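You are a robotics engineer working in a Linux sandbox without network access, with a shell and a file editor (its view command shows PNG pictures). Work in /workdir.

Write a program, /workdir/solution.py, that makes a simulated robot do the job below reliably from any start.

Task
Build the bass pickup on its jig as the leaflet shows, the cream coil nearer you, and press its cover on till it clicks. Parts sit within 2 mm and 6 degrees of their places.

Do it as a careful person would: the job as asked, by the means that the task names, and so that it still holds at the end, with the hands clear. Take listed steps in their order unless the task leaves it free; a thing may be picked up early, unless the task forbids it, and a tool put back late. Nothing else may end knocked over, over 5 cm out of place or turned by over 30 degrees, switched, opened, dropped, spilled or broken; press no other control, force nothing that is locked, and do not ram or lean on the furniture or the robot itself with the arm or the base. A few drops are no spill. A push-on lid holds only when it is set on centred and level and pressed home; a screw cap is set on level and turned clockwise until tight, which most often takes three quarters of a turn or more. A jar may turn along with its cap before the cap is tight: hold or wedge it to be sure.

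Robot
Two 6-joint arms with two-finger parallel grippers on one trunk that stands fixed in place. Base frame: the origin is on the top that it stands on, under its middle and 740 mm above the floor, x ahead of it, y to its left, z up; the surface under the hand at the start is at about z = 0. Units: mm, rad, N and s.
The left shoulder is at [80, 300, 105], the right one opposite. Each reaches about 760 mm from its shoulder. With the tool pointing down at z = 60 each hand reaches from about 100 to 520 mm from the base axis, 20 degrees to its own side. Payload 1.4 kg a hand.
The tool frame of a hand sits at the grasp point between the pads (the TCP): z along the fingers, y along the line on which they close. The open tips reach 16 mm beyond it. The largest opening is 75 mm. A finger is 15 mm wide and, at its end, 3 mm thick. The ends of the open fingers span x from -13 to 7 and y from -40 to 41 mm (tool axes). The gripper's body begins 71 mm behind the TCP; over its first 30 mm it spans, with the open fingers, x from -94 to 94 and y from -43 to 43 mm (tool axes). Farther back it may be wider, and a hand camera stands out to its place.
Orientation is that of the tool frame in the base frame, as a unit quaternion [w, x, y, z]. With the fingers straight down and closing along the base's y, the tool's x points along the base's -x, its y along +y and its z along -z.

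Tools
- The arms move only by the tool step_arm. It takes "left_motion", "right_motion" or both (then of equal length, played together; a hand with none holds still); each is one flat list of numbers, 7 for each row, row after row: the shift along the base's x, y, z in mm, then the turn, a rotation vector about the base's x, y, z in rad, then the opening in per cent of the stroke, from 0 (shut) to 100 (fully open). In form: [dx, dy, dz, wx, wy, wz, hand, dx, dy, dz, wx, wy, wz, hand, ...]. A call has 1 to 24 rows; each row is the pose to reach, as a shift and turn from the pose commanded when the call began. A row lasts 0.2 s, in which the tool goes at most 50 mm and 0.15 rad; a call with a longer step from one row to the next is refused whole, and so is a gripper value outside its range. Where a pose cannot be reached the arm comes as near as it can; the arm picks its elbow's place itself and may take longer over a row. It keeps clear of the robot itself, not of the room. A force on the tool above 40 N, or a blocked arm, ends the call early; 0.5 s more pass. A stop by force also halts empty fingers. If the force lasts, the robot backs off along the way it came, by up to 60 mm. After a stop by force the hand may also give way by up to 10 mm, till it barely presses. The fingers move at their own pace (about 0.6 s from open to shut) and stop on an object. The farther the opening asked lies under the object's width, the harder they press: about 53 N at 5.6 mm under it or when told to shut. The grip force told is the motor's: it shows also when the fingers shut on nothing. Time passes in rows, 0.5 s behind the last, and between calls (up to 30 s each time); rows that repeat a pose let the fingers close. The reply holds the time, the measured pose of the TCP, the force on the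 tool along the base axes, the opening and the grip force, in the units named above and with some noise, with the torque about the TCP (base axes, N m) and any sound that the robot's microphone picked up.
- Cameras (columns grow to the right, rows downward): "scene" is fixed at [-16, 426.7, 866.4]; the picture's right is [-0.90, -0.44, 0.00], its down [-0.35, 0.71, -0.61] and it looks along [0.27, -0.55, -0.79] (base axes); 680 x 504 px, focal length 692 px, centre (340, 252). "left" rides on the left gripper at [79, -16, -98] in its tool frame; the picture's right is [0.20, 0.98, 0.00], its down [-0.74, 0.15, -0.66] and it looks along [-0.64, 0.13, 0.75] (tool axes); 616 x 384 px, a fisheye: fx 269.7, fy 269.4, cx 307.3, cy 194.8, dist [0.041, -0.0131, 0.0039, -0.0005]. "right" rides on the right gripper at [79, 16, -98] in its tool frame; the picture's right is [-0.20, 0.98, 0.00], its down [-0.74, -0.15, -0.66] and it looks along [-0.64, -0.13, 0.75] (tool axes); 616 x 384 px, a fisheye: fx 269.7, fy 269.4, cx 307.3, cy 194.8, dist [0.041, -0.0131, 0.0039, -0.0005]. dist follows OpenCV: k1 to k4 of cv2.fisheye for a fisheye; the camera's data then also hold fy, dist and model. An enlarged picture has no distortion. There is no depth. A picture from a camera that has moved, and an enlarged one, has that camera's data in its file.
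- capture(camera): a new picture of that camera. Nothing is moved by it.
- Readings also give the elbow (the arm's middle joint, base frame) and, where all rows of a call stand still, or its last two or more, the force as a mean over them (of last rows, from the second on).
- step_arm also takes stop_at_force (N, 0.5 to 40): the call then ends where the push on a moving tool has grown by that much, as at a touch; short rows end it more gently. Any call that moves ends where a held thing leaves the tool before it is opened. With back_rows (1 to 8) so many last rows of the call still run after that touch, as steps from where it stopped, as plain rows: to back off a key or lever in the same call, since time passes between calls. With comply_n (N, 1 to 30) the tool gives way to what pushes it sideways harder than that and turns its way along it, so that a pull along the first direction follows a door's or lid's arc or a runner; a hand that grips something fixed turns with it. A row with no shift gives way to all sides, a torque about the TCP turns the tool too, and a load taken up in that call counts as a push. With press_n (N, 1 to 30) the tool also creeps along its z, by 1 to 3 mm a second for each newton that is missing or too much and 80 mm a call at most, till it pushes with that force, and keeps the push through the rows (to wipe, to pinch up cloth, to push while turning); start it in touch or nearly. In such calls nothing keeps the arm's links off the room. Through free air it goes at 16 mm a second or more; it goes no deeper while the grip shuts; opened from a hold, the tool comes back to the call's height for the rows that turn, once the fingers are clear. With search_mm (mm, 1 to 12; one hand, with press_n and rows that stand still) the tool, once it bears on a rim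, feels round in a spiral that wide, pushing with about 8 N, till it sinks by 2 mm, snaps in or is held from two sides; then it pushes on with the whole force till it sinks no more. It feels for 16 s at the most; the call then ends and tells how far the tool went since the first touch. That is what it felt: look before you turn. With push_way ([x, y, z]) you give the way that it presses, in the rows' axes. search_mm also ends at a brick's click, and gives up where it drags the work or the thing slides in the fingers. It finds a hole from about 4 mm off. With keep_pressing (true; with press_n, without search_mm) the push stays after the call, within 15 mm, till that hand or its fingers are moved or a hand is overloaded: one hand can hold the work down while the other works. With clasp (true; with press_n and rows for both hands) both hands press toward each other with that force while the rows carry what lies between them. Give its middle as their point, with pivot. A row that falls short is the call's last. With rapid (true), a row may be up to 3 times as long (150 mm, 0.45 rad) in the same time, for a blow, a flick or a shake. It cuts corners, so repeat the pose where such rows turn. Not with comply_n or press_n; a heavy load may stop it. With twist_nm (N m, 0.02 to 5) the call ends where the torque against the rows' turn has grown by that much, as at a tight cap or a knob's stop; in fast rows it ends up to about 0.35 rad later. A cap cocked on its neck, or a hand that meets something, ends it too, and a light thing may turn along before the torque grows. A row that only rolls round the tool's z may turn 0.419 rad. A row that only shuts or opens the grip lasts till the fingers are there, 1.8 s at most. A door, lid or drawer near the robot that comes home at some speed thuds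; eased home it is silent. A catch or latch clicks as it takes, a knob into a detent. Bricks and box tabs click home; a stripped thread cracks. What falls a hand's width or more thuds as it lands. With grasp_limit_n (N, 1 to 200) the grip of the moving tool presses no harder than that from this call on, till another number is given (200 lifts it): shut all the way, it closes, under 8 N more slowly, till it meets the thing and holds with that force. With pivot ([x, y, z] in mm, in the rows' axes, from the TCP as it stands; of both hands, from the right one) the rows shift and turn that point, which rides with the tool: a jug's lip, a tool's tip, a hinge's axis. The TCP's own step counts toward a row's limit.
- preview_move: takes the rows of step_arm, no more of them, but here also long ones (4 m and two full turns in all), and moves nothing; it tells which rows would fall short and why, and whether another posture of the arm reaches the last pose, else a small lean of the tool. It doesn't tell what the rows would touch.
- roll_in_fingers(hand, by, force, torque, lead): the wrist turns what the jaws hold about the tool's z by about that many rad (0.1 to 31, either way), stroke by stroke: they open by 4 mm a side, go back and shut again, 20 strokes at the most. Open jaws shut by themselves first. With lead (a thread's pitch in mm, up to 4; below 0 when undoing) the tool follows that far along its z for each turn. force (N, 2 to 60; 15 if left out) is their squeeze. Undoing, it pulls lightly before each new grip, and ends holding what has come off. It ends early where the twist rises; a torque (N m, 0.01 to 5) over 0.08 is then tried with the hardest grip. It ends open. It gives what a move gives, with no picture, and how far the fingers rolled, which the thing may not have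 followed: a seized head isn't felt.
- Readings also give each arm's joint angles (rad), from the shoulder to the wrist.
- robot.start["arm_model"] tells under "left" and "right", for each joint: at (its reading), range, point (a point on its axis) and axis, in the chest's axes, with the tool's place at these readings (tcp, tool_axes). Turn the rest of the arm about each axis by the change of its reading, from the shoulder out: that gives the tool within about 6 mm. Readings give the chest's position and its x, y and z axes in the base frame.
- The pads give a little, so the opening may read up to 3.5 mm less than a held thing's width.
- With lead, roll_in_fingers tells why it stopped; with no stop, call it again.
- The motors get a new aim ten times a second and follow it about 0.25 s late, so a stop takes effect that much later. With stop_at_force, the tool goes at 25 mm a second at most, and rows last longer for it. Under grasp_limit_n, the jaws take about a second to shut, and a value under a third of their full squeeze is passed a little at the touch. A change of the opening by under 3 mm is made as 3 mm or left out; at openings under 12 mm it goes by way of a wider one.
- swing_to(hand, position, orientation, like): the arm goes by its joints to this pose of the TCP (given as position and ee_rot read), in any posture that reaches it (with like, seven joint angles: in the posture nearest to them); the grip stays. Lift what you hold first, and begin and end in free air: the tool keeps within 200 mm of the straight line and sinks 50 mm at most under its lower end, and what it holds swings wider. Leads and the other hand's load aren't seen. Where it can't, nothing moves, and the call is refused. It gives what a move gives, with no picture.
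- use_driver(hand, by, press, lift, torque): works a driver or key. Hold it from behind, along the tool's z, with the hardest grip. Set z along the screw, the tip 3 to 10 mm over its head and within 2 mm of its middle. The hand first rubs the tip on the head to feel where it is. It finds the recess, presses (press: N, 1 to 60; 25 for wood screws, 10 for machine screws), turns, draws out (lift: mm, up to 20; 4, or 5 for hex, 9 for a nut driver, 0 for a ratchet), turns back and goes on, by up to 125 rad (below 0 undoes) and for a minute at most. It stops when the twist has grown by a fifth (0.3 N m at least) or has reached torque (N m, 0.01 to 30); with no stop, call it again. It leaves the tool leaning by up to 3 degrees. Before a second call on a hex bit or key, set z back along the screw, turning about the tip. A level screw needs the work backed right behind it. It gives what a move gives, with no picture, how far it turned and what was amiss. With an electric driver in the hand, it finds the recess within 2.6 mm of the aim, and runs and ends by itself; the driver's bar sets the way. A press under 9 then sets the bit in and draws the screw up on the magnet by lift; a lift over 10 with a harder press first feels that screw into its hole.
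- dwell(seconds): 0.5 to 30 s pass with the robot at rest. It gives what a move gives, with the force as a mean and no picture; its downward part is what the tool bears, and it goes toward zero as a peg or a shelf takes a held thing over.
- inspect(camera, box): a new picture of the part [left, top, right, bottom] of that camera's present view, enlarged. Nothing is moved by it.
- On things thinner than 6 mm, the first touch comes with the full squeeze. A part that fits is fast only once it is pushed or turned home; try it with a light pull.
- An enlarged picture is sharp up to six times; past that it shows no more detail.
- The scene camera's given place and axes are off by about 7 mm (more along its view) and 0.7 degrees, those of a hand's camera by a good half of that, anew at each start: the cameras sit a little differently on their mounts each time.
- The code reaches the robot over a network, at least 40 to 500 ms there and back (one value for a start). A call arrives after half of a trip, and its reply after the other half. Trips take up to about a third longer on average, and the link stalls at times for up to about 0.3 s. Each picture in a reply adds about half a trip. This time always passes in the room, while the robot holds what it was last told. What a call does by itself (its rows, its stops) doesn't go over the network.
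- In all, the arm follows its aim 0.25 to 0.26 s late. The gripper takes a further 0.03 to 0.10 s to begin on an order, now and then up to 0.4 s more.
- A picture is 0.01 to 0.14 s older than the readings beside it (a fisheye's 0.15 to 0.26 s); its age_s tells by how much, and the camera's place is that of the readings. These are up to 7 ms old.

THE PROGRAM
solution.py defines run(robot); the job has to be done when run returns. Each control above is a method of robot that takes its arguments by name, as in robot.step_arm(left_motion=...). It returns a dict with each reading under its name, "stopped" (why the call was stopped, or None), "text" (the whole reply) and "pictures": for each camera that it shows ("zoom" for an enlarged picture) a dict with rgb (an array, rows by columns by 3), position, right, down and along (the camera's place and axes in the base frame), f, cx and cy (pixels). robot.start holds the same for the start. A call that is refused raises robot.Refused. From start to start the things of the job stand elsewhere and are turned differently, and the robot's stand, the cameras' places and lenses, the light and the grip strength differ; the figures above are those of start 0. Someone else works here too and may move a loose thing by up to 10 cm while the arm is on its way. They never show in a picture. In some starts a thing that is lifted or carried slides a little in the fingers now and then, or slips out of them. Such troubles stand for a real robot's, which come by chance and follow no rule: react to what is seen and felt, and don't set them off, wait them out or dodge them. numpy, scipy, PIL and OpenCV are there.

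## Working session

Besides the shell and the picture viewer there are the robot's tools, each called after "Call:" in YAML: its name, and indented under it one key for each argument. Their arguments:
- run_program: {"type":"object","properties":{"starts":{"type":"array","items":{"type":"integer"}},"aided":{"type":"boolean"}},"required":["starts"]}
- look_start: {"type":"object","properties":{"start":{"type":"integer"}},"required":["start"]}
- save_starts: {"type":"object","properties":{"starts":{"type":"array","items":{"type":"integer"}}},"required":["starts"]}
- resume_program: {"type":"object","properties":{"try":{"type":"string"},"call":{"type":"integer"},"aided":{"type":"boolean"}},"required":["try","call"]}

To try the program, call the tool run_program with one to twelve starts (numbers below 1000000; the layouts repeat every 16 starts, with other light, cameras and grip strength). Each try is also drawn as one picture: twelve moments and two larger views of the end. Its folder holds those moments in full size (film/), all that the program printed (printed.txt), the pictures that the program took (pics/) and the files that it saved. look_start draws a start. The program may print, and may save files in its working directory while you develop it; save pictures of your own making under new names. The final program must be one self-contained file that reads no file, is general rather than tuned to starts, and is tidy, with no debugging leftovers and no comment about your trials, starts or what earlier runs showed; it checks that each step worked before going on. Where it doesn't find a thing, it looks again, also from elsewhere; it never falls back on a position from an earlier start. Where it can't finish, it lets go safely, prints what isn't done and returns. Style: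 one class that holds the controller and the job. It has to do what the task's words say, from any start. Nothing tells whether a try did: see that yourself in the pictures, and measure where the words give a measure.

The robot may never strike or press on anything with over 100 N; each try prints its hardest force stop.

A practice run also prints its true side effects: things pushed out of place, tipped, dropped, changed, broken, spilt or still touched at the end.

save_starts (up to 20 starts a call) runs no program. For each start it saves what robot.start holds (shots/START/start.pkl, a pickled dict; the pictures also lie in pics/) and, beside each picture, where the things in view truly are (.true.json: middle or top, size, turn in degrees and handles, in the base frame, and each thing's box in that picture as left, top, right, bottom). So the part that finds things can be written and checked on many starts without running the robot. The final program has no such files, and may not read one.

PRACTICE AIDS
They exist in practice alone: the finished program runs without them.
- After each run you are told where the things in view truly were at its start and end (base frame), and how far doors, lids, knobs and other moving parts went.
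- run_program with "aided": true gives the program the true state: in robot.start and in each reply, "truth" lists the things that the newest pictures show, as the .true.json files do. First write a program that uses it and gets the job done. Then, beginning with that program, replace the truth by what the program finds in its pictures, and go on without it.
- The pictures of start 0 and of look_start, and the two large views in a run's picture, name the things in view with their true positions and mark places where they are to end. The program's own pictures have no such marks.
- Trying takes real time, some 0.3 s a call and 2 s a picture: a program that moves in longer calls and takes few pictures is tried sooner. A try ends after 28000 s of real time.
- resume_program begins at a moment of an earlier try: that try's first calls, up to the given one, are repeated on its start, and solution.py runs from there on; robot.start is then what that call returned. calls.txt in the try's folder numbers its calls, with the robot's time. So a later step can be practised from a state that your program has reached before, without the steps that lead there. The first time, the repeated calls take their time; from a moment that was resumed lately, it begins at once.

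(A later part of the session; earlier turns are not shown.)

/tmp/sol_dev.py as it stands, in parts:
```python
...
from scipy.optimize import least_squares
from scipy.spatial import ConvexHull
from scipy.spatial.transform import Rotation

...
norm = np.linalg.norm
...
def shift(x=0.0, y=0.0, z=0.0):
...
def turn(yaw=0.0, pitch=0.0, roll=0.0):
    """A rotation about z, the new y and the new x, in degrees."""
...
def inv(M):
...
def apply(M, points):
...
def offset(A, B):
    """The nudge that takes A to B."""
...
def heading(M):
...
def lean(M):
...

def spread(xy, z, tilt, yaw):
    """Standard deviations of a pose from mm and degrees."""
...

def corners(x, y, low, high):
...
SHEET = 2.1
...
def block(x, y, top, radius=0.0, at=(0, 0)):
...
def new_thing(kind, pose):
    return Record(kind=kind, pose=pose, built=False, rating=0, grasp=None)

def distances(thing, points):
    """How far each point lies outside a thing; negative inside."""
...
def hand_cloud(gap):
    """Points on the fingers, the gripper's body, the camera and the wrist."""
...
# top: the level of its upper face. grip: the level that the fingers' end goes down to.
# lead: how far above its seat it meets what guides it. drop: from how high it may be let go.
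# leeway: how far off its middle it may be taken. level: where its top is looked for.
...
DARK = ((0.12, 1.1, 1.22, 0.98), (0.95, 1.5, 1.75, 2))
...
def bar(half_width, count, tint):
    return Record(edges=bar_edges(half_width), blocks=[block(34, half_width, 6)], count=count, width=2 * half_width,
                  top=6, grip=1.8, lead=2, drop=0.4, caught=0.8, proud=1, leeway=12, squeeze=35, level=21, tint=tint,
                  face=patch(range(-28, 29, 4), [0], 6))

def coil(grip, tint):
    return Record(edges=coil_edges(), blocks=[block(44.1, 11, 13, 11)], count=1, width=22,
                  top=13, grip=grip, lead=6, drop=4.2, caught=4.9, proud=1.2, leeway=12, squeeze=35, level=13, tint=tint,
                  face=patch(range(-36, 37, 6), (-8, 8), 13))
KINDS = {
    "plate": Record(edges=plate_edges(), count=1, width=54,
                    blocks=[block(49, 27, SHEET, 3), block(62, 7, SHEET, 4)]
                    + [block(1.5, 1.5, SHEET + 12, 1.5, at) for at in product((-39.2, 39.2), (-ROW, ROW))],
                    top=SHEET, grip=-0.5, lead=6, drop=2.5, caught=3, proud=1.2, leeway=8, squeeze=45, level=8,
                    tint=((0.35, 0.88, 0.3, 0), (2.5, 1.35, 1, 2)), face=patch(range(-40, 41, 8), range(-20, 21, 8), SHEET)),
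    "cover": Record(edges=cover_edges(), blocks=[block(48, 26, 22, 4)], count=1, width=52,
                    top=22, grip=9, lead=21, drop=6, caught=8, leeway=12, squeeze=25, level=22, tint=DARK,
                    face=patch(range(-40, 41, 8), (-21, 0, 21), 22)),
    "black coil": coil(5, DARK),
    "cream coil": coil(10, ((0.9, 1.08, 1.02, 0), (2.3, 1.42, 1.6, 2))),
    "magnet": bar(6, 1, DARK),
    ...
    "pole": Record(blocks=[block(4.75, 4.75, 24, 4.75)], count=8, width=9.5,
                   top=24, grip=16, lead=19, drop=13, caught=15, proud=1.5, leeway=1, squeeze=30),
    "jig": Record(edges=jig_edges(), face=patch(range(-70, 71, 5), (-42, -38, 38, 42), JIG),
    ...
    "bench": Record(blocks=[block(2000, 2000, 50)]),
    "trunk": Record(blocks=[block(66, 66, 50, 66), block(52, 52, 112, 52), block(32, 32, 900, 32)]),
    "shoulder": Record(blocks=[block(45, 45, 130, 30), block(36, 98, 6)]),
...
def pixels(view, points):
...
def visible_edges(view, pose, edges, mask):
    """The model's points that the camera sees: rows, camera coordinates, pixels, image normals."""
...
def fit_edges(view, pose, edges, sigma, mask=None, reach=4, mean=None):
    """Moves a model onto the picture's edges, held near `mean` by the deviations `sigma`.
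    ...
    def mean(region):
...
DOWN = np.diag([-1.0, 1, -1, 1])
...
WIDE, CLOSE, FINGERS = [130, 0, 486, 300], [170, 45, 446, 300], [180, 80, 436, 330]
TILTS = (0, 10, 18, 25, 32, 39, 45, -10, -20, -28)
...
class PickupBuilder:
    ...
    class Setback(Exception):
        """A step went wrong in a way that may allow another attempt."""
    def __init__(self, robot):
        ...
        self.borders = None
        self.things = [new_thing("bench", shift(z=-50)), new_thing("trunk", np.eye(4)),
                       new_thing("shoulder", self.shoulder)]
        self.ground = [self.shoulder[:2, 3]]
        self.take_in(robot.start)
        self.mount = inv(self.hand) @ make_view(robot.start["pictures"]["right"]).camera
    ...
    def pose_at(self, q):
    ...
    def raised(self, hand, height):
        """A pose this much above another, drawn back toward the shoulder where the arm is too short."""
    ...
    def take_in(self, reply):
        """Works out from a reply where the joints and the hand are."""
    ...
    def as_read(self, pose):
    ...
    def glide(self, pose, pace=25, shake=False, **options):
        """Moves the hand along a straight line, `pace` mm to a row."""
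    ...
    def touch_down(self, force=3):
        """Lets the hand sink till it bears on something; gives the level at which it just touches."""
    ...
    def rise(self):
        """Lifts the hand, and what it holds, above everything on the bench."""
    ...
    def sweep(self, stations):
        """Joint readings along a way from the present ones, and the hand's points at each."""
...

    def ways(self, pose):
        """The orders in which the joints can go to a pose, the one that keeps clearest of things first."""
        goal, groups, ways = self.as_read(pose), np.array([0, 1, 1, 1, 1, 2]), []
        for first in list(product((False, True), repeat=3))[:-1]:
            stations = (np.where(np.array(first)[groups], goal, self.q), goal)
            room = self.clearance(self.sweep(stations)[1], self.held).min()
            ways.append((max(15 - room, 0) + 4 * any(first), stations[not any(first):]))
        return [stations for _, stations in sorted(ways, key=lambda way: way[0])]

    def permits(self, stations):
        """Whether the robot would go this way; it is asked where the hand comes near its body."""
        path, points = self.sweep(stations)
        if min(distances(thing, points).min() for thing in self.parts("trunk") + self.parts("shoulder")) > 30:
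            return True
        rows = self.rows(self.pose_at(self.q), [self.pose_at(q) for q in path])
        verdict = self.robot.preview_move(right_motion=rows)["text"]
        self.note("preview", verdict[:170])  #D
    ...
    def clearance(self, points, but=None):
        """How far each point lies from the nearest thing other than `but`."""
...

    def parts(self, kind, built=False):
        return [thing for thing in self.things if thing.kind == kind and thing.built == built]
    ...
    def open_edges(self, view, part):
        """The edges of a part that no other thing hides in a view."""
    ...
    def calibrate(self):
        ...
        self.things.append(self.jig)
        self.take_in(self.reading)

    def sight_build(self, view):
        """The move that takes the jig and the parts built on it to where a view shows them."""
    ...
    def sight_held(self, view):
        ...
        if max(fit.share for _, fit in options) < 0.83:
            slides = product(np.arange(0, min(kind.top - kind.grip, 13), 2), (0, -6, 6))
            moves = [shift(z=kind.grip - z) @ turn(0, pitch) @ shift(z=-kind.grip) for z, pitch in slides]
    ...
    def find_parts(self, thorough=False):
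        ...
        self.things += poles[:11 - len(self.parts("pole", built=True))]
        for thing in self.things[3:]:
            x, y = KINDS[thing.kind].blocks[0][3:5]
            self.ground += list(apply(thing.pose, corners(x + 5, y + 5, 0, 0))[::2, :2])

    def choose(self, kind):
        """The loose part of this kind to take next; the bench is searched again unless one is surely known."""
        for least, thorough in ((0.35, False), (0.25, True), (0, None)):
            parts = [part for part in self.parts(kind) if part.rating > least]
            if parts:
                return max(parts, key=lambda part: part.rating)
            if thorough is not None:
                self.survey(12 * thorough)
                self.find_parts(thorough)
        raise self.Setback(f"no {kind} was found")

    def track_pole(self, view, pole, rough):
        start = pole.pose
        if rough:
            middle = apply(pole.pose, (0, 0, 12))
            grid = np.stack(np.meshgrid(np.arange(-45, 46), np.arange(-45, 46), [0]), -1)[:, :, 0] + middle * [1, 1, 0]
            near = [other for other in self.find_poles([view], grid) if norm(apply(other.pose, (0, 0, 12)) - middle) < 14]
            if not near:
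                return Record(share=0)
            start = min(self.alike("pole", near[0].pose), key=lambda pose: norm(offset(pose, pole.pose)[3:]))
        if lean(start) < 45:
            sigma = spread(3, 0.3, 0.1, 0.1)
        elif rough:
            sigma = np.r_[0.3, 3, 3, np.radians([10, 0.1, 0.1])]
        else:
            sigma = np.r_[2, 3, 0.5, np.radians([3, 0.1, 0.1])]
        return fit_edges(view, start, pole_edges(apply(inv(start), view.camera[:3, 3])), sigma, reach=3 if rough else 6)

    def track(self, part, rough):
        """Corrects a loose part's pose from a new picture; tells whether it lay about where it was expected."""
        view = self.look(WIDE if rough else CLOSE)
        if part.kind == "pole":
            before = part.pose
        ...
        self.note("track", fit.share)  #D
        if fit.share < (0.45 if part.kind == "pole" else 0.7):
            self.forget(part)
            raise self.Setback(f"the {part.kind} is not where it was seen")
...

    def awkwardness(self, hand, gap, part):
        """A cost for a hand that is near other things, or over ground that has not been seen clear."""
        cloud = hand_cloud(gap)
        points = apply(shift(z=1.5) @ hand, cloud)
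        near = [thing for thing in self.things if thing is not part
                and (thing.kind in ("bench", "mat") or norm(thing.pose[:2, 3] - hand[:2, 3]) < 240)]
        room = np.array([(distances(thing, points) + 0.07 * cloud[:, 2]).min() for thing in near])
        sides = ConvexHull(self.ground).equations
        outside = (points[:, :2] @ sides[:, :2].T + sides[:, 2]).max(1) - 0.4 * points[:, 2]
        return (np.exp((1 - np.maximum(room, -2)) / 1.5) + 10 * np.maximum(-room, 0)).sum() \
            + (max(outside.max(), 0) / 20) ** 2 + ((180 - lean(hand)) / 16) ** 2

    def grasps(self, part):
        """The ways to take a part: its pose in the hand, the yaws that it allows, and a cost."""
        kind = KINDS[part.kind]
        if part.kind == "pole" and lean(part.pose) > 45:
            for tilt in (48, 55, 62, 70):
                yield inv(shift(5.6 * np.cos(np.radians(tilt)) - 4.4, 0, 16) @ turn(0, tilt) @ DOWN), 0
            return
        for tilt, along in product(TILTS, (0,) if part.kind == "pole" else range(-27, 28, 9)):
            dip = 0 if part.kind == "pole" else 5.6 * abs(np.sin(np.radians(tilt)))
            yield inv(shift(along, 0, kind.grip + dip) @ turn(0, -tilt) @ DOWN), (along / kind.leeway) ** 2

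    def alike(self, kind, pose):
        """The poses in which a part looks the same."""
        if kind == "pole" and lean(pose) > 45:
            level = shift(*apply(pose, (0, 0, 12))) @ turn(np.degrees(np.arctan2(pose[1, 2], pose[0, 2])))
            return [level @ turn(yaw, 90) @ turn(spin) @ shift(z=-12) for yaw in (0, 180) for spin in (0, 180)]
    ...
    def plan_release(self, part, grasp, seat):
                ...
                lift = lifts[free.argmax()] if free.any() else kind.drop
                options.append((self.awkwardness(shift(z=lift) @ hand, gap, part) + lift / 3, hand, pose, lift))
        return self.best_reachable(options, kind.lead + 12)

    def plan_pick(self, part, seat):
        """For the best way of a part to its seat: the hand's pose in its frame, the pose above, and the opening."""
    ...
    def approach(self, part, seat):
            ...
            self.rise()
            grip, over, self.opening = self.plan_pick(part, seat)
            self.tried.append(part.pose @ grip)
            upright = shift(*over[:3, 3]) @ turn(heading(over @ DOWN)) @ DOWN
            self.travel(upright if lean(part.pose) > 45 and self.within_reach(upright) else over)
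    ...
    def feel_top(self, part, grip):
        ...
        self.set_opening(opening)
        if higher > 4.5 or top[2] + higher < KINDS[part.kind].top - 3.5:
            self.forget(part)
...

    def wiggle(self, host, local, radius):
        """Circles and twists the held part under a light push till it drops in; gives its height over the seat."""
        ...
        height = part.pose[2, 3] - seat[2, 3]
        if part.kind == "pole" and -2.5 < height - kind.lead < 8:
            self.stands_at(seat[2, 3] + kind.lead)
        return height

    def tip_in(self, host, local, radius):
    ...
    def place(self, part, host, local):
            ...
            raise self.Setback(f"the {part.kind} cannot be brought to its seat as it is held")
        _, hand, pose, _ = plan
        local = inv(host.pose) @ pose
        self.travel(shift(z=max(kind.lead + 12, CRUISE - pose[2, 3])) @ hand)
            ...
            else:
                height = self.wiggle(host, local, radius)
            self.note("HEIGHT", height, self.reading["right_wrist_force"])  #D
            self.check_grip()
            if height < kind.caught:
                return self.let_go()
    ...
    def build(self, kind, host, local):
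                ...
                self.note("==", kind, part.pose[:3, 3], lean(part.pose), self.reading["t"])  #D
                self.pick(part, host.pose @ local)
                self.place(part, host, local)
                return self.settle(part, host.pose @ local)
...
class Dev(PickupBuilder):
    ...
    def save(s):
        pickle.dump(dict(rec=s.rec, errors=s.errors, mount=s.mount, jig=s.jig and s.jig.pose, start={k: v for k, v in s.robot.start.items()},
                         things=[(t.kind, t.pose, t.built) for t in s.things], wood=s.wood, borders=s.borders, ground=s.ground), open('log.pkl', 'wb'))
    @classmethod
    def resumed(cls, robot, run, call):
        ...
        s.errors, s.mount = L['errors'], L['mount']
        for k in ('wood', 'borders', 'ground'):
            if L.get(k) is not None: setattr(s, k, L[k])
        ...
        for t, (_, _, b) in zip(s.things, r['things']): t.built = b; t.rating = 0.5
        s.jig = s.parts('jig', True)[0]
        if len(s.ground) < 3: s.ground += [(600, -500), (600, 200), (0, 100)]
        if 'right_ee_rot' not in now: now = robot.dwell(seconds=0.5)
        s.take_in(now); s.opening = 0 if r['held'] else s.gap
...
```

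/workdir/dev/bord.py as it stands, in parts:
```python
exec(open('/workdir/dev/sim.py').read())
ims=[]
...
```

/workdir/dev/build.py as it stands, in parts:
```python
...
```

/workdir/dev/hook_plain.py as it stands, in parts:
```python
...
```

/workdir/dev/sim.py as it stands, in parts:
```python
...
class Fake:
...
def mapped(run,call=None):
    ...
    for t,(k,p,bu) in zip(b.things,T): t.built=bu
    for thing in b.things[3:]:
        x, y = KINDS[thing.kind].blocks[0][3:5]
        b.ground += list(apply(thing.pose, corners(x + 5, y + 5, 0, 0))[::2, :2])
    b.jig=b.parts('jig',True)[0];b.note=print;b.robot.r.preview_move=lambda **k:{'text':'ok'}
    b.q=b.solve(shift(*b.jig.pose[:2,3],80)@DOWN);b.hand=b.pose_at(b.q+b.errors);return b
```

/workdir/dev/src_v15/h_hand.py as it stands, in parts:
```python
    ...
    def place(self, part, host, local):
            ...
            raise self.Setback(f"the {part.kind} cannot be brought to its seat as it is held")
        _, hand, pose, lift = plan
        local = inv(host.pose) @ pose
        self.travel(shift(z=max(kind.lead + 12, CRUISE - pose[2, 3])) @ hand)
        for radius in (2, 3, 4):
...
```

```bash
cd /workdir && cp dev/hook_plain.py dev/hook.py; grep -h preview runs/02[0-5]*/notes.txt | cut -d' ' -f3- | sed 's/[0-9]\+/N/g' | sort | uniq -c | sort -rn | head -8; grep -h preview runs/025_start127/notes.txt | awk 'NR%400==1' | head; grep -h "!!" runs/0[12]*/notes.txt | cut -d' ' -f3- | sed 's/[-0-9.]\+/N/g' | sort | uniq -c | sort -rn | head -20 | cut -c1-230
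```

```text
    456 right hand would fall short: row N, N, N, N, N, N, N, N, N, N, N (row N: the arm would meet the robot's body; short by N.N mm and N.N rad; no clear posture reache
    389 right hand would fall short: row N, N, N, N, N, N, N, N (row N: the arm would meet the robot's body; short by N.N mm and N.N rad; no clear posture reaches the last
    368 right hand would fall short: row N, N, N, N, N, N, N, N, N (row N: the arm would meet the robot's body; short by N.N mm and N.N rad; no clear posture reaches the l
    364 right hand would fall short: row N, N, N, N, N, N, N, N (row N: the arm would meet the robot's body; short by N.N mm and N.N rad; no clear posture reaches the las
    264 right hand would fall short: row N, N, N, N, N, N, N, N, N, N (row N: the arm would meet the robot's body; short by N.N mm and N.N rad; no clear posture reaches t
    224 right hand would fall short: row N, N, N, N, N, N, N, N, N (row N: the arm would meet the robot's body; short by N.N mm and N.N rad; no clear posture reaches the 
    158 right hand would fall short: row N, N, N, N, N, N, N, N, N, N, N (row N: the arm would meet the robot's body; short by N.N mm and N.N rad; no clear posture reaches
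    100 right hand would fall short: row N, N, N, N, N, N, N, N, N, N (row N: the arm would meet the robot's body; short by N.N mm and N.N rad; no clear posture reaches th
35 preview every row is in reach
692 preview right hand would fall short: row 7, 8, 9, 10, 11, 12, 13, 14, 15, 16, 17, 18, 19, 20, 21 (row 7: the arm would meet the robot's body; short by 4.0 mm and 0.017 rad; no cl
1285 preview right hand would fall short: row 5, 6, 7, 8, 9, 10, 11, 12, 13, 14 (row 5: the arm would meet the robot's body; short by 4.0 mm and 0.052 rad; no clear posture reaches th
1685 preview right hand would fall short: row 7, 8, 9, 10, 11, 12, 13, 14 (row 7: the arm would meet the robot's body; short by 17.0 mm and 0.14 rad; no clear posture reaches the last
2085 preview right hand would fall short: row 4, 5, 6, 7, 8, 9, 10, 11, 12, 13, 14 (row 4: the arm would meet the robot's body; short by 18.0 mm and 0.297 rad; no clear posture reache
2485 preview right hand would fall short: row 7, 8, 9, 10, 11, 12, 13, 14 (row 7: the arm would meet the robot's body; short by 17.0 mm and 0.14 rad; no clear posture reaches the last
2885 preview right hand would fall short: row 6, 7, 8, 9, 10, 11, 12, 13, 14 (row 6: the arm would meet the robot's body; short by 6.0 mm and 0.279 rad; no clear posture reaches the l
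3285 preview right hand would fall short: row 4, 5, 6, 7, 8, 9, 10, 11, 12, 13, 14 (row 4: the arm would meet the robot's body; short by 19.0 mm and 0.349 rad; no clear posture reache
3685 preview right hand would fall short: row 4, 5, 6, 7, 8, 9, 10, 11, 12, 13, 14 (row 4: the arm would meet the robot's body; short by 18.0 mm and 0.297 rad; no clear posture reache
     45 stopped in row N (right hand): the force on the tool changed by as much as was asked; the commanded pose now lies on the row's line, as far along as the tool got stopped in row N (right hand): the force on the tool changed
     25 None right hand out of reach, approached as far as the arm can: row N (row N: the arm would meet the robot's body; short by N mm and N rad)
     19 None the right tool went since the first touch: [N, N, N]
     14 None right hand out of reach, approached as far as the arm can: row N (row N: joint N at its end (N is at the shoulder); short by N mm and N rad)
     12 stopped in row N (right hand): the held thing left the tool; the commanded pose is now the measured one stopped in row N (right hand): the held thing left the tool; the commanded pose is now the measured one
      5 stopped in row N (right hand): it sank and bears again, or is held from two sides; the commanded pose is now the measured one the right tool went since the first touch: [N, N, N] / stopped in row N (right hand): it sank an
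      5 stopped in row N (right hand): it sank and bears again, or is held from two sides; the commanded pose is now the measured one the right tool went since the first touch: [N, N, N] / stopped in row N (right hand): it sank an
      5 None heard: snap
```

```bash
cd /workdir && python3 dev/bord.py 025_103 025_127 025_116 && echo ok
```

```text
ok
```

View /workdir/v/s.png

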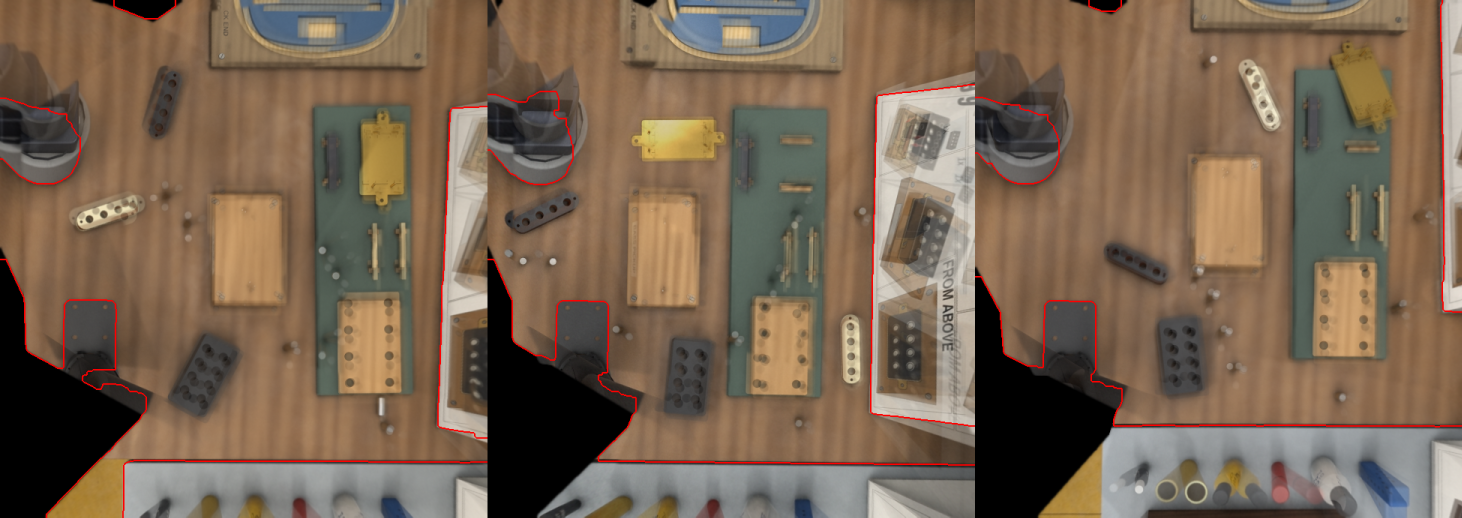

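```bash
cd /workdir && cp -r dev/src dev/src_v18 && cat > /tmp/e.py <<'E'
exec(open('/workdir/dev/ed.py').read())
sub('a_head',"from scipy.spatial import ConvexHull\n","")
sub('a_head','''def spread(xy''','''def steepness(hand):
    """A cost for a hand that does not point straight down."""
    return ((180 - lean(hand)) / 16) ** 2


def spread(xy''')
sub('b_model','''block(52, 52, 112, 52), block(32, 32, 900, 32)]),''','''block(52, 52, 112, 52)]
                    + [block(38, 38, top, 38, (x, 0)) for x, top in ((-20, 150), (-50, 200), (-80, 260), (-120, 900))]),''')
sub('b_model','''# lead: how far''','''# band: how far under and over that level they may end.
# lead: how far''')
sub('b_model',"top=6, grip=1.8, lead=2,","top=6, grip=1.8, band=(0.6, 1.1), lead=2,")
sub('b_model',"def coil(grip, tint)","def coil(grip, band, tint)")
sub('b_model',"top=13, grip=grip, lead=6,","top=13, grip=grip, band=band, lead=6,")
sub('b_model',"coil(5, DARK)","coil(5, (1.5, 2), DARK)")
sub('b_model',"coil(10, ((","coil(10, (0.9, 0.8), ((")
sub('b_model',"top=SHEET, grip=-0.5, lead=6, drop=2.5, caught=3,","top=SHEET, grip=-0.8, band=(1.7, 1), lead=6, drop=3, caught=3.8,")
sub('b_model',"top=22, grip=9, lead=21,","top=22, grip=9, band=(2.5, 2.5), lead=21,")
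sub('b_model',"top=24, grip=16, lead=19, drop=13, caught=15,","top=24, grip=16, band=(2, 1.6), lead=19, drop=13, caught=15.5,")
sub('b_model',"built=False, rating=0, grasp=None)","built=False, rating=0, misses=0, grasp=None)")
sub('d_arm',"        self.ground = [self.shoulder[:2, 3]]\n","")
meth('d_arm','ways','''
    def ways(self, pose):
        """The ways in which the joints can go to a pose, the one that keeps clearest of things first."""
        goal, groups, ways = self.as_read(pose), np.array([0, 1, 1, 1, 1, 2]), []
        higher = [self.raised(end, 70) for end in (self.hand, pose)]
        ends = [(self.q, goal, 0)]
        if all(end is not None for end in higher):
            ends.append((*map(self.as_read, higher), 8))
        for (a, b, detour), first in product(ends, list(product((False, True), repeat=3))[:-1]):
            stations = (self.q, a, np.where(np.array(first)[groups], b, a), b, goal)
            stations = tuple(q for before, q in zip(stations, stations[1:]) if norm(q - before) > 0) or (goal,)
            points = self.sweep(stations)[1]
            lack = np.maximum(15 - np.minimum(self.clearance(points, self.held), self.headroom(points)).min(1), 0)
            ways.append((lack.max() + lack.mean() + detour + 4 * any(first), stations))
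        return [stations for _, stations in sorted(ways, key=lambda way: way[0])]
''')
sub('d_arm',"""        rows = self.rows(self.pose_at(self.q), [self.pose_at(q) for q in path])
""","""        path = path[::-1][::len(path) // 24 + 1][::-1]
        rows = self.rows(self.pose_at(self.q), [self.pose_at(q) for q in path])
""")
sub('d_arm','''    def parts(self, kind''','''    def inland(self, points):
        """How far inside the bench's borders points lie."""
        corner, depth = self.borders
        cells = np.clip(np.rint(points[..., :2] - corner), 0, np.array(depth.shape[::-1]) - 1).astype(int)
        return depth[cells[..., 1], cells[..., 0]]

    def headroom(self, points):
        """How far points lie from what may stand beyond the borders: a leaning leaflet or a row of bottles."""
        x, y, z = np.moveaxis(points, -1, 0)
        if self.borders is None:
            return np.full(z.shape, np.inf)
        room = self.inland(points) + np.minimum(0.6 * z, 28 + 3 * np.maximum(z - 105, 0))
        return np.where((x < self.shoulder[0, 3] + 80) & (y > self.shoulder[1, 3] - 45), np.inf, room)

    def parts(self, kind''')
meth('f_find','inland','')
sub('f_find','''        for thing in self.things[3:]:
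            x, y = KINDS[thing.kind].blocks[0][3:5]
            self.ground += list(apply(thing.pose, corners(x + 5, y + 5, 0, 0))[::2, :2])
''','')
meth('f_find','choose','''
    def choose(self, kind):
        """The loose part of this kind to take next; the bench is searched again unless one is surely known."""
        for least, thorough in ((0.35, False), (0.25, True), (0, None)):
            parts = [part for part in self.parts(kind) if part.rating > least]
            if parts:
                return min(parts, key=lambda part: (part.misses, lean(part.pose) > 45, -part.rating))
            if thorough is not None:
                self.survey(12 * thorough)
                self.find_parts(thorough)
        raise self.Setback(f"no {kind} was found")
''')
meth('f_find','track_pole','''
    def track_pole(self, view, pole, rough):
        """Fits a loose pole from many starts, as its chamfers and reflections offer false edges."""
        if rough:
            middle = apply(pole.pose, (0, 0, 12))
            grid = np.stack(np.meshgrid(np.arange(-45, 46), np.arange(-45, 46), [0]), -1)[:, :, 0] + middle * [1, 1, 0]
            near = [other for other in self.find_poles([view], grid) if norm(apply(other.pose, (0, 0, 12)) - middle) < 14]
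            if not near:
                return Record(share=0)
            pole.pose = min(self.alike("pole", near[0].pose), key=lambda pose: norm(offset(pose, pole.pose)[3:]))
        if lean(pole.pose) < 45:
            sigma = spread(3, 0.3 if rough else 1.5, 0.1, 0.1)
        elif rough:
            sigma = np.r_[0.3, 3, 3, np.radians([10, 0.1, 0.1])]
        else:
            sigma = np.r_[2, 3, 0.5, np.radians([3, 0.1, 0.1])]
        edges = self.open_edges(view, pole)
        fits = [(fit_edges(view, shift(*view.camera[:3, :2] @ move) @ pole.pose, edges, sigma, reach=3, mean=pole.pose),
                 0.015 * norm(move)) for move in product((0, -1.6, 1.6), np.linspace(-3.9, 3.9, 7))]
        return max(fits, key=lambda fit: fit[0].share - fit[1])[0]
''')
sub('f_find','''        if fit.share < (0.45 if part.kind == "pole" else 0.7):
''','''        if part.kind == "pole" and not rough and (fit.share < 0.6 or fit.count < 20):
            return True
        if fit.share < (0.5 if part.kind == "pole" else 0.7):
''')
sub('e_see',"slides = product(np.arange(0, min(","slides = product(np.arange(-4, min(")
meth('g_job','awkwardness','''
    def awkwardness(self, hand, gap, part):
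        """A cost for a hand that is near other things."""
        cloud = hand_cloud(gap)
        points = apply(shift(z=1.5) @ hand, cloud)
        near = [thing for thing in self.things if thing is not part
                and (thing.kind in ("bench", "mat") or norm(thing.pose[:2, 3] - hand[:2, 3]) < 240)]
        room = np.array([distances(thing, points) for thing in near] + [self.headroom(points)])
        room = (room + 0.07 * cloud[:, 2]).min(1)
        return (np.exp((1 - np.maximum(room, -2)) / 1.5) + 10 * np.maximum(-room, 0)).sum()
''')
meth('g_job','grasps','''
    def grasps(self, part):
        """The ways to take a part: its pose in the hand, and a cost."""
        kind = KINDS[part.kind]
        if part.kind != "pole":
            for tilt, along in product(TILTS, range(-27, 28, 9)):
                dip = 5.6 * abs(np.sin(np.radians(tilt)))
                yield inv(shift(along, 0, kind.grip + dip) @ turn(0, -tilt) @ DOWN), (along / kind.leeway) ** 2
        elif lean(part.pose) > 45:
            for tilt in (48, 55, 62, 70):
                yield inv(shift(5.6 * np.cos(np.radians(tilt)) - 4.4, 0, 16) @ turn(0, tilt) @ DOWN), 0
        else:
            for tilt, roll in [(tilt, 0) for tilt in TILTS] + list(product((0, -12), (-18, 18, -28, 28))):
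                yield inv(shift(z=kind.grip) @ turn(0, -tilt, roll) @ DOWN), abs(roll) / 2
''')
sub('g_job',"""                options.append((self.awkwardness(shift(z=lift) @ hand, gap, part) + lift / 3, hand, pose, lift))
""","""                cost = self.awkwardness(shift(z=lift) @ hand, gap, part) + steepness(hand) + lift / 3
                options.append((cost, hand, pose, lift))
""")
meth('g_job','plan_pick','''
    def ranked_picks(self, part, seat):
        """Yields the ways to take a part to its seat, the cheapest first."""
        kind, picks, ready, releases = KINDS[part.kind], [], [], {}
        for grasp, cost in self.grasps(part):
            for pose, spare in product(self.alike(part.kind, part.pose), (16, 8, 5)):
                hand = pose @ inv(grasp)
                repeats = sum(same_place(hand, old) for old in self.tried)
                picks.append(Record(cost=cost + steepness(hand) + 4 * repeats + 16 / spare - 1,
                                    hand=hand, gap=kind.width + spare, grasp=grasp))
        for pick in sorted(picks, key=lambda pick: pick.cost):
            while ready and ready[0].cost <= pick.cost:
                yield ready.pop(0)
            pick.over = self.hover(pick.hand) if lean(pick.hand) > 120 else None
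            if pick.over is not None:
                if id(pick.grasp) not in releases:
                    releases[id(pick.grasp)] = self.plan_release(part, pick.grasp, seat)
                if releases[id(pick.grasp)]:
                    pick.lift = releases[id(pick.grasp)][3]  #D
                    pick.cost += self.awkwardness(pick.hand, pick.gap, part) + releases[id(pick.grasp)][0]
                    ready = sorted(ready + [pick], key=lambda other: other.cost)
        yield from ready

    def plan_pick(self, part, seat):
        """The best way to take a part that the robot permits, also a little nearer to its body."""
        refused = []
        for pick in self.ranked_picks(part, seat):
            if pick.cost > 150 or len(refused) > 25:
                break
            if any(same_place(pick.hand, hand, 2) for hand in refused):
                continue
            inward = min([body.pose[:2, 3] - pick.hand[:2, 3] for body in self.body], key=norm)
            last = (self.as_read(pick.hand), self.as_read(shift(*5 * inward / norm(inward), -2) @ pick.hand))
            if not self.near_body(last) or self.permits(self.ways(pick.over)[0] + last):
                self.note("plan", pick.cost, 180 - lean(pick.hand), heading(pick.hand @ DOWN), pick.gap, pick.lift, len(refused))  #D
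                part.pose = pick.hand @ pick.grasp
                return pick
            refused.append(pick.hand)
        raise self.Setback(f"no grasp of the {part.kind} is within reach")
''')
sub('a_head','''def spread(xy''','''def same_place(A, B, slack=1):
    return norm(offset(A, B) * [1, 1, 1, 40, 40, 40]) < 6 * slack


def spread(xy''')
sub('d_arm','''        self.things = [new_thing("bench", shift(z=-50)), new_thing("trunk", np.eye(4)),
                       new_thing("shoulder", self.shoulder)]
''','''        self.body = [new_thing("trunk", np.eye(4)), new_thing("shoulder", self.shoulder)]
        self.things = [new_thing("bench", shift(z=-50))] + self.body
''')
meth('d_arm','permits','''
    def near_body(self, path):
        points = np.array([apply(self.pose_at(q + self.errors), hand_cloud(75)) for q in path])
        return min(distances(thing, points).min() for thing in self.body) < 35

    def permits(self, stations):
        """Whether the robot would go this way; it is asked where the hand comes near its body."""
        path = self.sweep(stations)[0]
        if not self.near_body(path):
            return True
        rows = self.rows(self.pose_at(self.q), [self.pose_at(q) for q in path[::-1][::len(path) // 24 + 1][::-1]])
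        verdict = self.robot.preview_move(right_motion=rows)["text"]
        self.note("preview", verdict[:170])  #D
        return "short" not in verdict
''')
sub('h_hand','''            grip, over, self.opening = self.plan_pick(part, seat)
            self.tried.append(part.pose @ grip)
''','''            pick = self.plan_pick(part, seat)
            grip, over, self.opening = inv(pick.grasp), pick.over, pick.gap
            self.tried.append(pick.hand)
''')
sub('h_hand',"KINDS[part.kind].top - 3.5:","KINDS[part.kind].top - 6:")
meth('h_hand','pick','''
    def reach_down(self, part, hand):
        """Lowers the open fingers beside a part; the joints stick and slip, so it may take several goes."""
        under, over = KINDS[part.kind].band
        self.glide(shift(z=6) @ hand, 6, stop_at_force=9)
        for _ in range(7):
            self.glide(hand, 4, stop_at_force=9)
            miss = self.hand[:3, 3] - hand[:3, 3]
            self.note("down", miss, self.reading["right_wrist_force"])  #D
            if norm(miss[:2]) < 2 and -under < miss[2] < over or miss[2] > 6:
                break
            if miss[2] > 0 and self.reading["right_wrist_force"][2] > 6:
                break
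        if miss[2] > over + 1.2:
            raise self.Setback(f"the fingers did not get down beside the {part.kind}")

    def pick(self, part, seat):
        kind = KINDS[part.kind]
        grip = self.approach(part, seat)
        self.glide(shift(z=min(kind.top - kind.grip, 8) + 7) @ part.pose @ grip, 15)
        if not self.track(part, rough=False):
            raise self.Setback(f"the {part.kind} has moved")
        if kind.top - kind.grip < 5:
            self.feel_top(part, grip)
        lying = lean(part.pose) > 45
        self.reach_down(part, shift(z=2 * lying) @ part.pose @ grip)
        if lying:
            self.touch_down(2)
            self.note("bench", self.hand[2, 3] - (part.pose @ grip)[2, 3])  #D
            part.pose = shift(z=self.hand[2, 3] + 0.35 - (part.pose @ grip)[2, 3]) @ part.pose
        self.close_on(part)
        self.rise()
        self.check_grip()
        self.sight_held(self.look(CLOSE))
''')
sub('h_hand','''        self.take_in(self.reading)
        self.sight_held(self.look(CLOSE))
''','''        self.take_in(self.reading)
''')
sub('h_hand','''        if part.kind == "pole" and -2.5 < height - kind.lead < 8:
            self.stands_at(seat[2, 3] + kind.lead)
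        return height
''','''        if part.kind == "pole" and caught < height < kind.lead + 4:
            self.stands_at(seat[2, 3] + kind.lead)
        return height
''')
sub('h_hand',"def wiggle(self, host, local, radius):","def wiggle(self, host, local, radius, caught):")
sub('h_hand',"self.wiggle(host, local, radius)","self.wiggle(host, local, radius, caught)")
sub('h_hand','''        _, hand, pose, _ = plan
''','''        _, hand, pose, lift = plan
        caught = min(kind.caught, lift + 5) if part.kind == "pole" else kind.caught
''')
sub('h_hand',"if height < kind.caught:","if height < caught:")
sub('h_hand','''                self.pick(part, host.pose @ local)
''','''                part.misses += 1
                self.pick(part, host.pose @ local)
''')
sub('z_dev',", ground=s.ground","")
sub('z_dev',"('wood', 'borders', 'ground')","('wood', 'borders')")
sub('z_dev',"        if len(s.ground) < 3: s.ground += [(600, -500), (600, 200), (0, 100)]\n","")
sub('z_dev',"        s.jig = s.parts('jig', True)[0]\n","        s.jig = s.parts('jig', True)[0]; s.body = s.parts('trunk') + s.parts('shoulder')\n")
s=open('/workdir/dev/sim.py').read()
s=s.replace('''    for thing in b.things[3:]:
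        x, y = KINDS[thing.kind].blocks[0][3:5]
        b.ground += list(apply(thing.pose, corners(x + 5, y + 5, 0, 0))[::2, :2])
''','''    b.borders,b.wood=L.get('borders'),L.get('wood')
''')
open('/workdir/dev/sim.py','w').write(s)
E
python3 /tmp/e.py && cat > /tmp/t.py <<'E'
exec(open('/workdir/dev/sim.py').read())
import time
for run in ('025_105','025_103','025_116','025_127','019_107','019_101'):
    b=mapped(run,60);b.note=lambda *a:None;L=b.L;out=[]
    if b.wood is None: continue
    for i,r in enumerate(L['rec']):
        f=[f for f in r['fits'] if f[0]=='pole']
        if len(f)==1 and not r['held']:
            rough=r['f']<500
            b.things=[new_thing(k,p) for k,p,_ in r['things']];P=f[0][2]
            pole=min(b.parts('pole'),key=lambda t:norm(t.pose-P));pole.pose=P;v=b.view(i)
            t=time.time();fit=b.track_pole(v,pole,rough)
            out.append('%d%s%s %.2f>%.2f'%(r['n'],'R' if rough else 'f','L' if lean(P)>45 else '',f[0][4],fit.share)+(' %s'%np.round(offset(f[0][3],fit.pose)[:3],1) if fit.share and norm(offset(f[0][3],fit.pose)[:3])>1 else ''))
    print(run,' | '.join(out),'%.2f s'%(time.time()-t))
E
python3 /tmp/t.py
```

```text
025_105 262R 0.85>0.85 | 264R 0.89>0.92 | 280R 0.88>0.88 | 282R 0.84>0.84 | 292R 0.43>0.86 [ 1.5 -0.3  0. ] | 294R 0.81>0.81 | 296R 0.93>0.93 | 331R 0.79>0.79 | 333R 0.92>0.92 | 350R 0.76>0.78 | 352R 0.93>0.93 | 385R 0.41>0.80 [ 2.5 -0.3  0.1] | 387RL 0.56>0.61 [ 0.   1.4 -0.2] | 389RL 0.59>0.00 | 436R 0.82>0.82 | 438R 0.89>0.87 | 476R 0.41>0.76 [ 2.5 -0.2  0.1] | 478RL 0.71>0.74 [ 0. -2.  0.] | 481RL 0.49>0.00 | 500RL 0.62>0.62 | 503RL 0.46>0.00 | 522RL 0.73>0.73 | 525RL 0.44>0.00 | 551R 0.51>0.81 [ 2.9 -0.4  0. ] | 553R 0.52>0.00 | 592RL 0.49>0.66 [-0.  -2.1 -3.3] | 595RL 0.51>0.00 | 612RL 0.64>0.71 | 615RL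 0.09>0.00 0.13 s
025_103 262R 0.85>0.85 | 264R 0.79>0.82 | 297R 0.94>0.94 | 299R 0.98>0.98 | 332RL 0.66>0.76 [0.  0.1 1.3] | 335RL 0.34>0.00 | 338R 0.91>0.91 | 340R 0.96>0.95 | 374R 0.63>0.96 [ 1.6 -0.  -0. ] | 376R 0.92>0.34 [ 0.5 -2.5 -0.1] | 412R 0.88>0.88 | 414R 0.98>0.98 | 432R 0.87>0.87 | 434R 0.96>0.49 [2.  6.6 0.1] | 453R 0.59>0.97 [ 1.4 -0.3  0. ] | 455R 0.93>0.38 [ 4.1  7.2 -0. ] | 494RL 0.78>0.78 | 497RL 0.23>0.00 | 523RL 0.62>0.73 [0.  1.  1.4] | 526RL 0.28>0.00 | 552RL 0.75>0.75 | 555RL 0.31>0.00 | 581RL 0.71>0.71 | 584RL 0.34>0.00 | 610RL 0.79>0.82 | 613RL 0.92>0.00 0.13 s
025_116 447R 0.97>0.97 | 449R 0.99>0.99 | 483R 0.93>0.93 | 485R 0.97>0.97 | 517R 0.89>0.89 | 519R 0.94>0.92 | 537R 0.78>0.78 | 539R 0.98>0.98 | 549R 0.84>0.84 | 551R 0.97>0.97 | 571R 0.96>0.96 | 573R 0.98>0.99 | 591R 0.93>0.93 | 593R 0.99>0.99 | 611R 0.88>0.91 | 613R 0.86>0.86 | 635R 0.99>0.99 | 637R 0.98>0.98 0.20 s
025_127 994R 0.88>0.88 | 996R 0.92>0.92 | 1013R 0.87>0.87 | 1015R 0.84>0.87 | 1023R 0.91>0.91 | 1025R 0.91>0.91 | 1033R 0.90>0.90 | 1035R 0.92>0.92 | 1043R 0.83>0.83 | 1045R 0.94>0.92 | 1053R 0.95>0.95 | 1055R 0.91>0.91 | 1063R 0.87>0.87 | 1065R 0.94>0.93 | 1073R 0.89>0.89 | 1075R 0.95>0.93 | 1083R 0.81>0.81 | 1085R 0.95>0.93 0.20 s
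```

```bash
cd /workdir && sed -i "s/rough=r\['f'\]<500/rough=r['f']<L['rec'][0]['f']+20/" /tmp/t.py && python3 /tmp/t.py
```

```text
025_105 262R 0.85>0.85 | 264f 0.89>0.91 | 280R 0.88>0.88 | 282f 0.84>0.89 | 292R 0.43>0.86 [ 1.5 -0.3  0. ] | 294R 0.81>0.81 | 296f 0.93>0.93 | 331R 0.79>0.79 | 333f 0.92>0.95 | 350R 0.76>0.78 | 352f 0.93>0.93 | 385R 0.41>0.80 [ 2.5 -0.3  0.1] | 387RL 0.56>0.61 [ 0.   1.4 -0.2] | 389fL 0.59>0.59 | 436R 0.82>0.82 | 438f 0.89>0.89 [-1.   0.2  1.2] | 476R 0.41>0.76 [ 2.5 -0.2  0.1] | 478RL 0.71>0.74 [ 0. -2.  0.] | 481fL 0.49>0.73 [-0.5  2.5 -0. ] | 500RL 0.62>0.62 | 503fL 0.46>0.54 [ 0.2 -2.8 -0. ] | 522RL 0.73>0.73 | 525fL 0.44>0.25 [ 0.8 -2.2 -0. ] | 551R 0.51>0.81 [ 2.9 -0.4  0. ] | 553f 0.52>0.88 [-0.3  0.   1.7] | 592RL 0.49>0.66 [-0.  -2.1 -3.3] | 595fL 0.51>0.00 | 612RL 0.64>0.71 | 615fL 0.09>0.00 0.00 s
025_103 262R 0.85>0.85 | 264f 0.79>0.86 | 297R 0.94>0.94 | 299f 0.98>0.98 | 332RL 0.66>0.76 [0.  0.1 1.3] | 335fL 0.34>0.45 [-1.2  0.7  0.1] | 338R 0.91>0.91 | 340f 0.96>0.95 | 374R 0.63>0.96 [ 1.6 -0.  -0. ] | 376f 0.92>0.94 | 412R 0.88>0.88 | 414f 0.98>0.98 | 432R 0.87>0.87 | 434f 0.96>0.96 | 453R 0.59>0.97 [ 1.4 -0.3  0. ] | 455f 0.93>0.95 | 494RL 0.78>0.78 | 497fL 0.23>0.48 [-2.4  1.2  0. ] | 523RL 0.62>0.73 [0.  1.  1.4] | 526fL 0.28>0.50 [-3.6  2.3  0.1] | 552RL 0.75>0.75 | 555fL 0.31>0.51 [-1.4  2.1  0.1] | 581RL 0.71>0.71 | 584fL 0.34>0.38 [ 3.   0.4 -0.2] | 610RL 0.79>0.82 | 613fL 0.92>0.92 0.07 s
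025_116 447R 0.97>0.97 | 449f 0.99>0.99 | 483R 0.93>0.93 | 485f 0.97>0.97 | 517R 0.89>0.89 | 519f 0.94>0.92 | 537R 0.78>0.78 | 539f 0.98>0.98 | 549R 0.84>0.84 | 551f 0.97>0.95 | 571R 0.96>0.96 | 573f 0.98>0.97 | 591R 0.93>0.93 | 593f 0.99>0.99 | 611R 0.88>0.91 | 613f 0.86>0.93 [-0.8  0.2  1.3] | 635R 0.99>0.99 | 637f 0.98>0.98 0.08 s
025_127 994R 0.88>0.88 | 996f 0.92>0.95 [-0.8  0.2  1.5] | 1013R 0.87>0.87 | 1015f 0.84>0.87 | 1023R 0.91>0.91 | 1025f 0.91>0.92 | 1033R 0.90>0.90 | 1035f 0.92>0.92 | 1043R 0.83>0.83 | 1045f 0.94>0.92 | 1053R 0.95>0.95 | 1055f 0.91>0.90 | 1063R 0.87>0.87 | 1065f 0.94>0.94 | 1073R 0.89>0.89 | 1075f 0.95>0.94 | 1083R 0.81>0.81 | 1085f 0.95>0.94 0.07 s
```

```bash
cd /workdir && cat > /tmp/t2.py <<'E'
exec(open('/workdir/dev/sim.py').read())
T=[]
for run,ns in (('025_105',(387,389,478,481,500,503,592,612)),('025_103',(332,335,494,497,523,526,610,613))):
    b=mapped(run,60);b.note=lambda *a:None;L=b.L
    for i,r in enumerate(L['rec']):
        if r['n'] in ns:
            f=[f for f in r['fits'] if f[0]=='pole'];rough=r['f']<L['rec'][0]['f']+20
            b.things=[new_thing(k,p) for k,p,_ in r['things']];P=f[0][2]
            pole=min(b.parts('pole'),key=lambda t:norm(t.pose-P));pole.pose=P;v=b.view(i)
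            fit=b.track_pole(v,pole,rough);c=np.rint(pixels(v,apply(fit.pose,(0,0,12)))).astype(int);h=60 if rough else 80
            im=cv2.resize(v.rgb[c[1]-h:c[1]+h,c[0]-h:c[0]+h,::-1].clip(0,255).astype(np.uint8),(390,390),interpolation=cv2.INTER_CUBIC);k=195/h
            for p in visible_edges(v,fit.pose,b.open_edges(v,pole),v.mask)[2]: cv2.circle(im,tuple(np.rint(((p+.5-c+h)*k-.5)*16).astype(int)),14,(0,0,255),-1,cv2.LINE_AA,4)
            cv2.putText(im,'%d %s %.2f'%(r['n'],'R' if rough else 'f',fit.share),(3,14),0,.5,(0,255,255),1);T.append(im)
cv2.imwrite('/workdir/v/s.png',np.vstack([np.hstack(T[i:i+4]) for i in range(0,16,4)]))
E
python3 /tmp/t2.py
```

```text
(no output)
```

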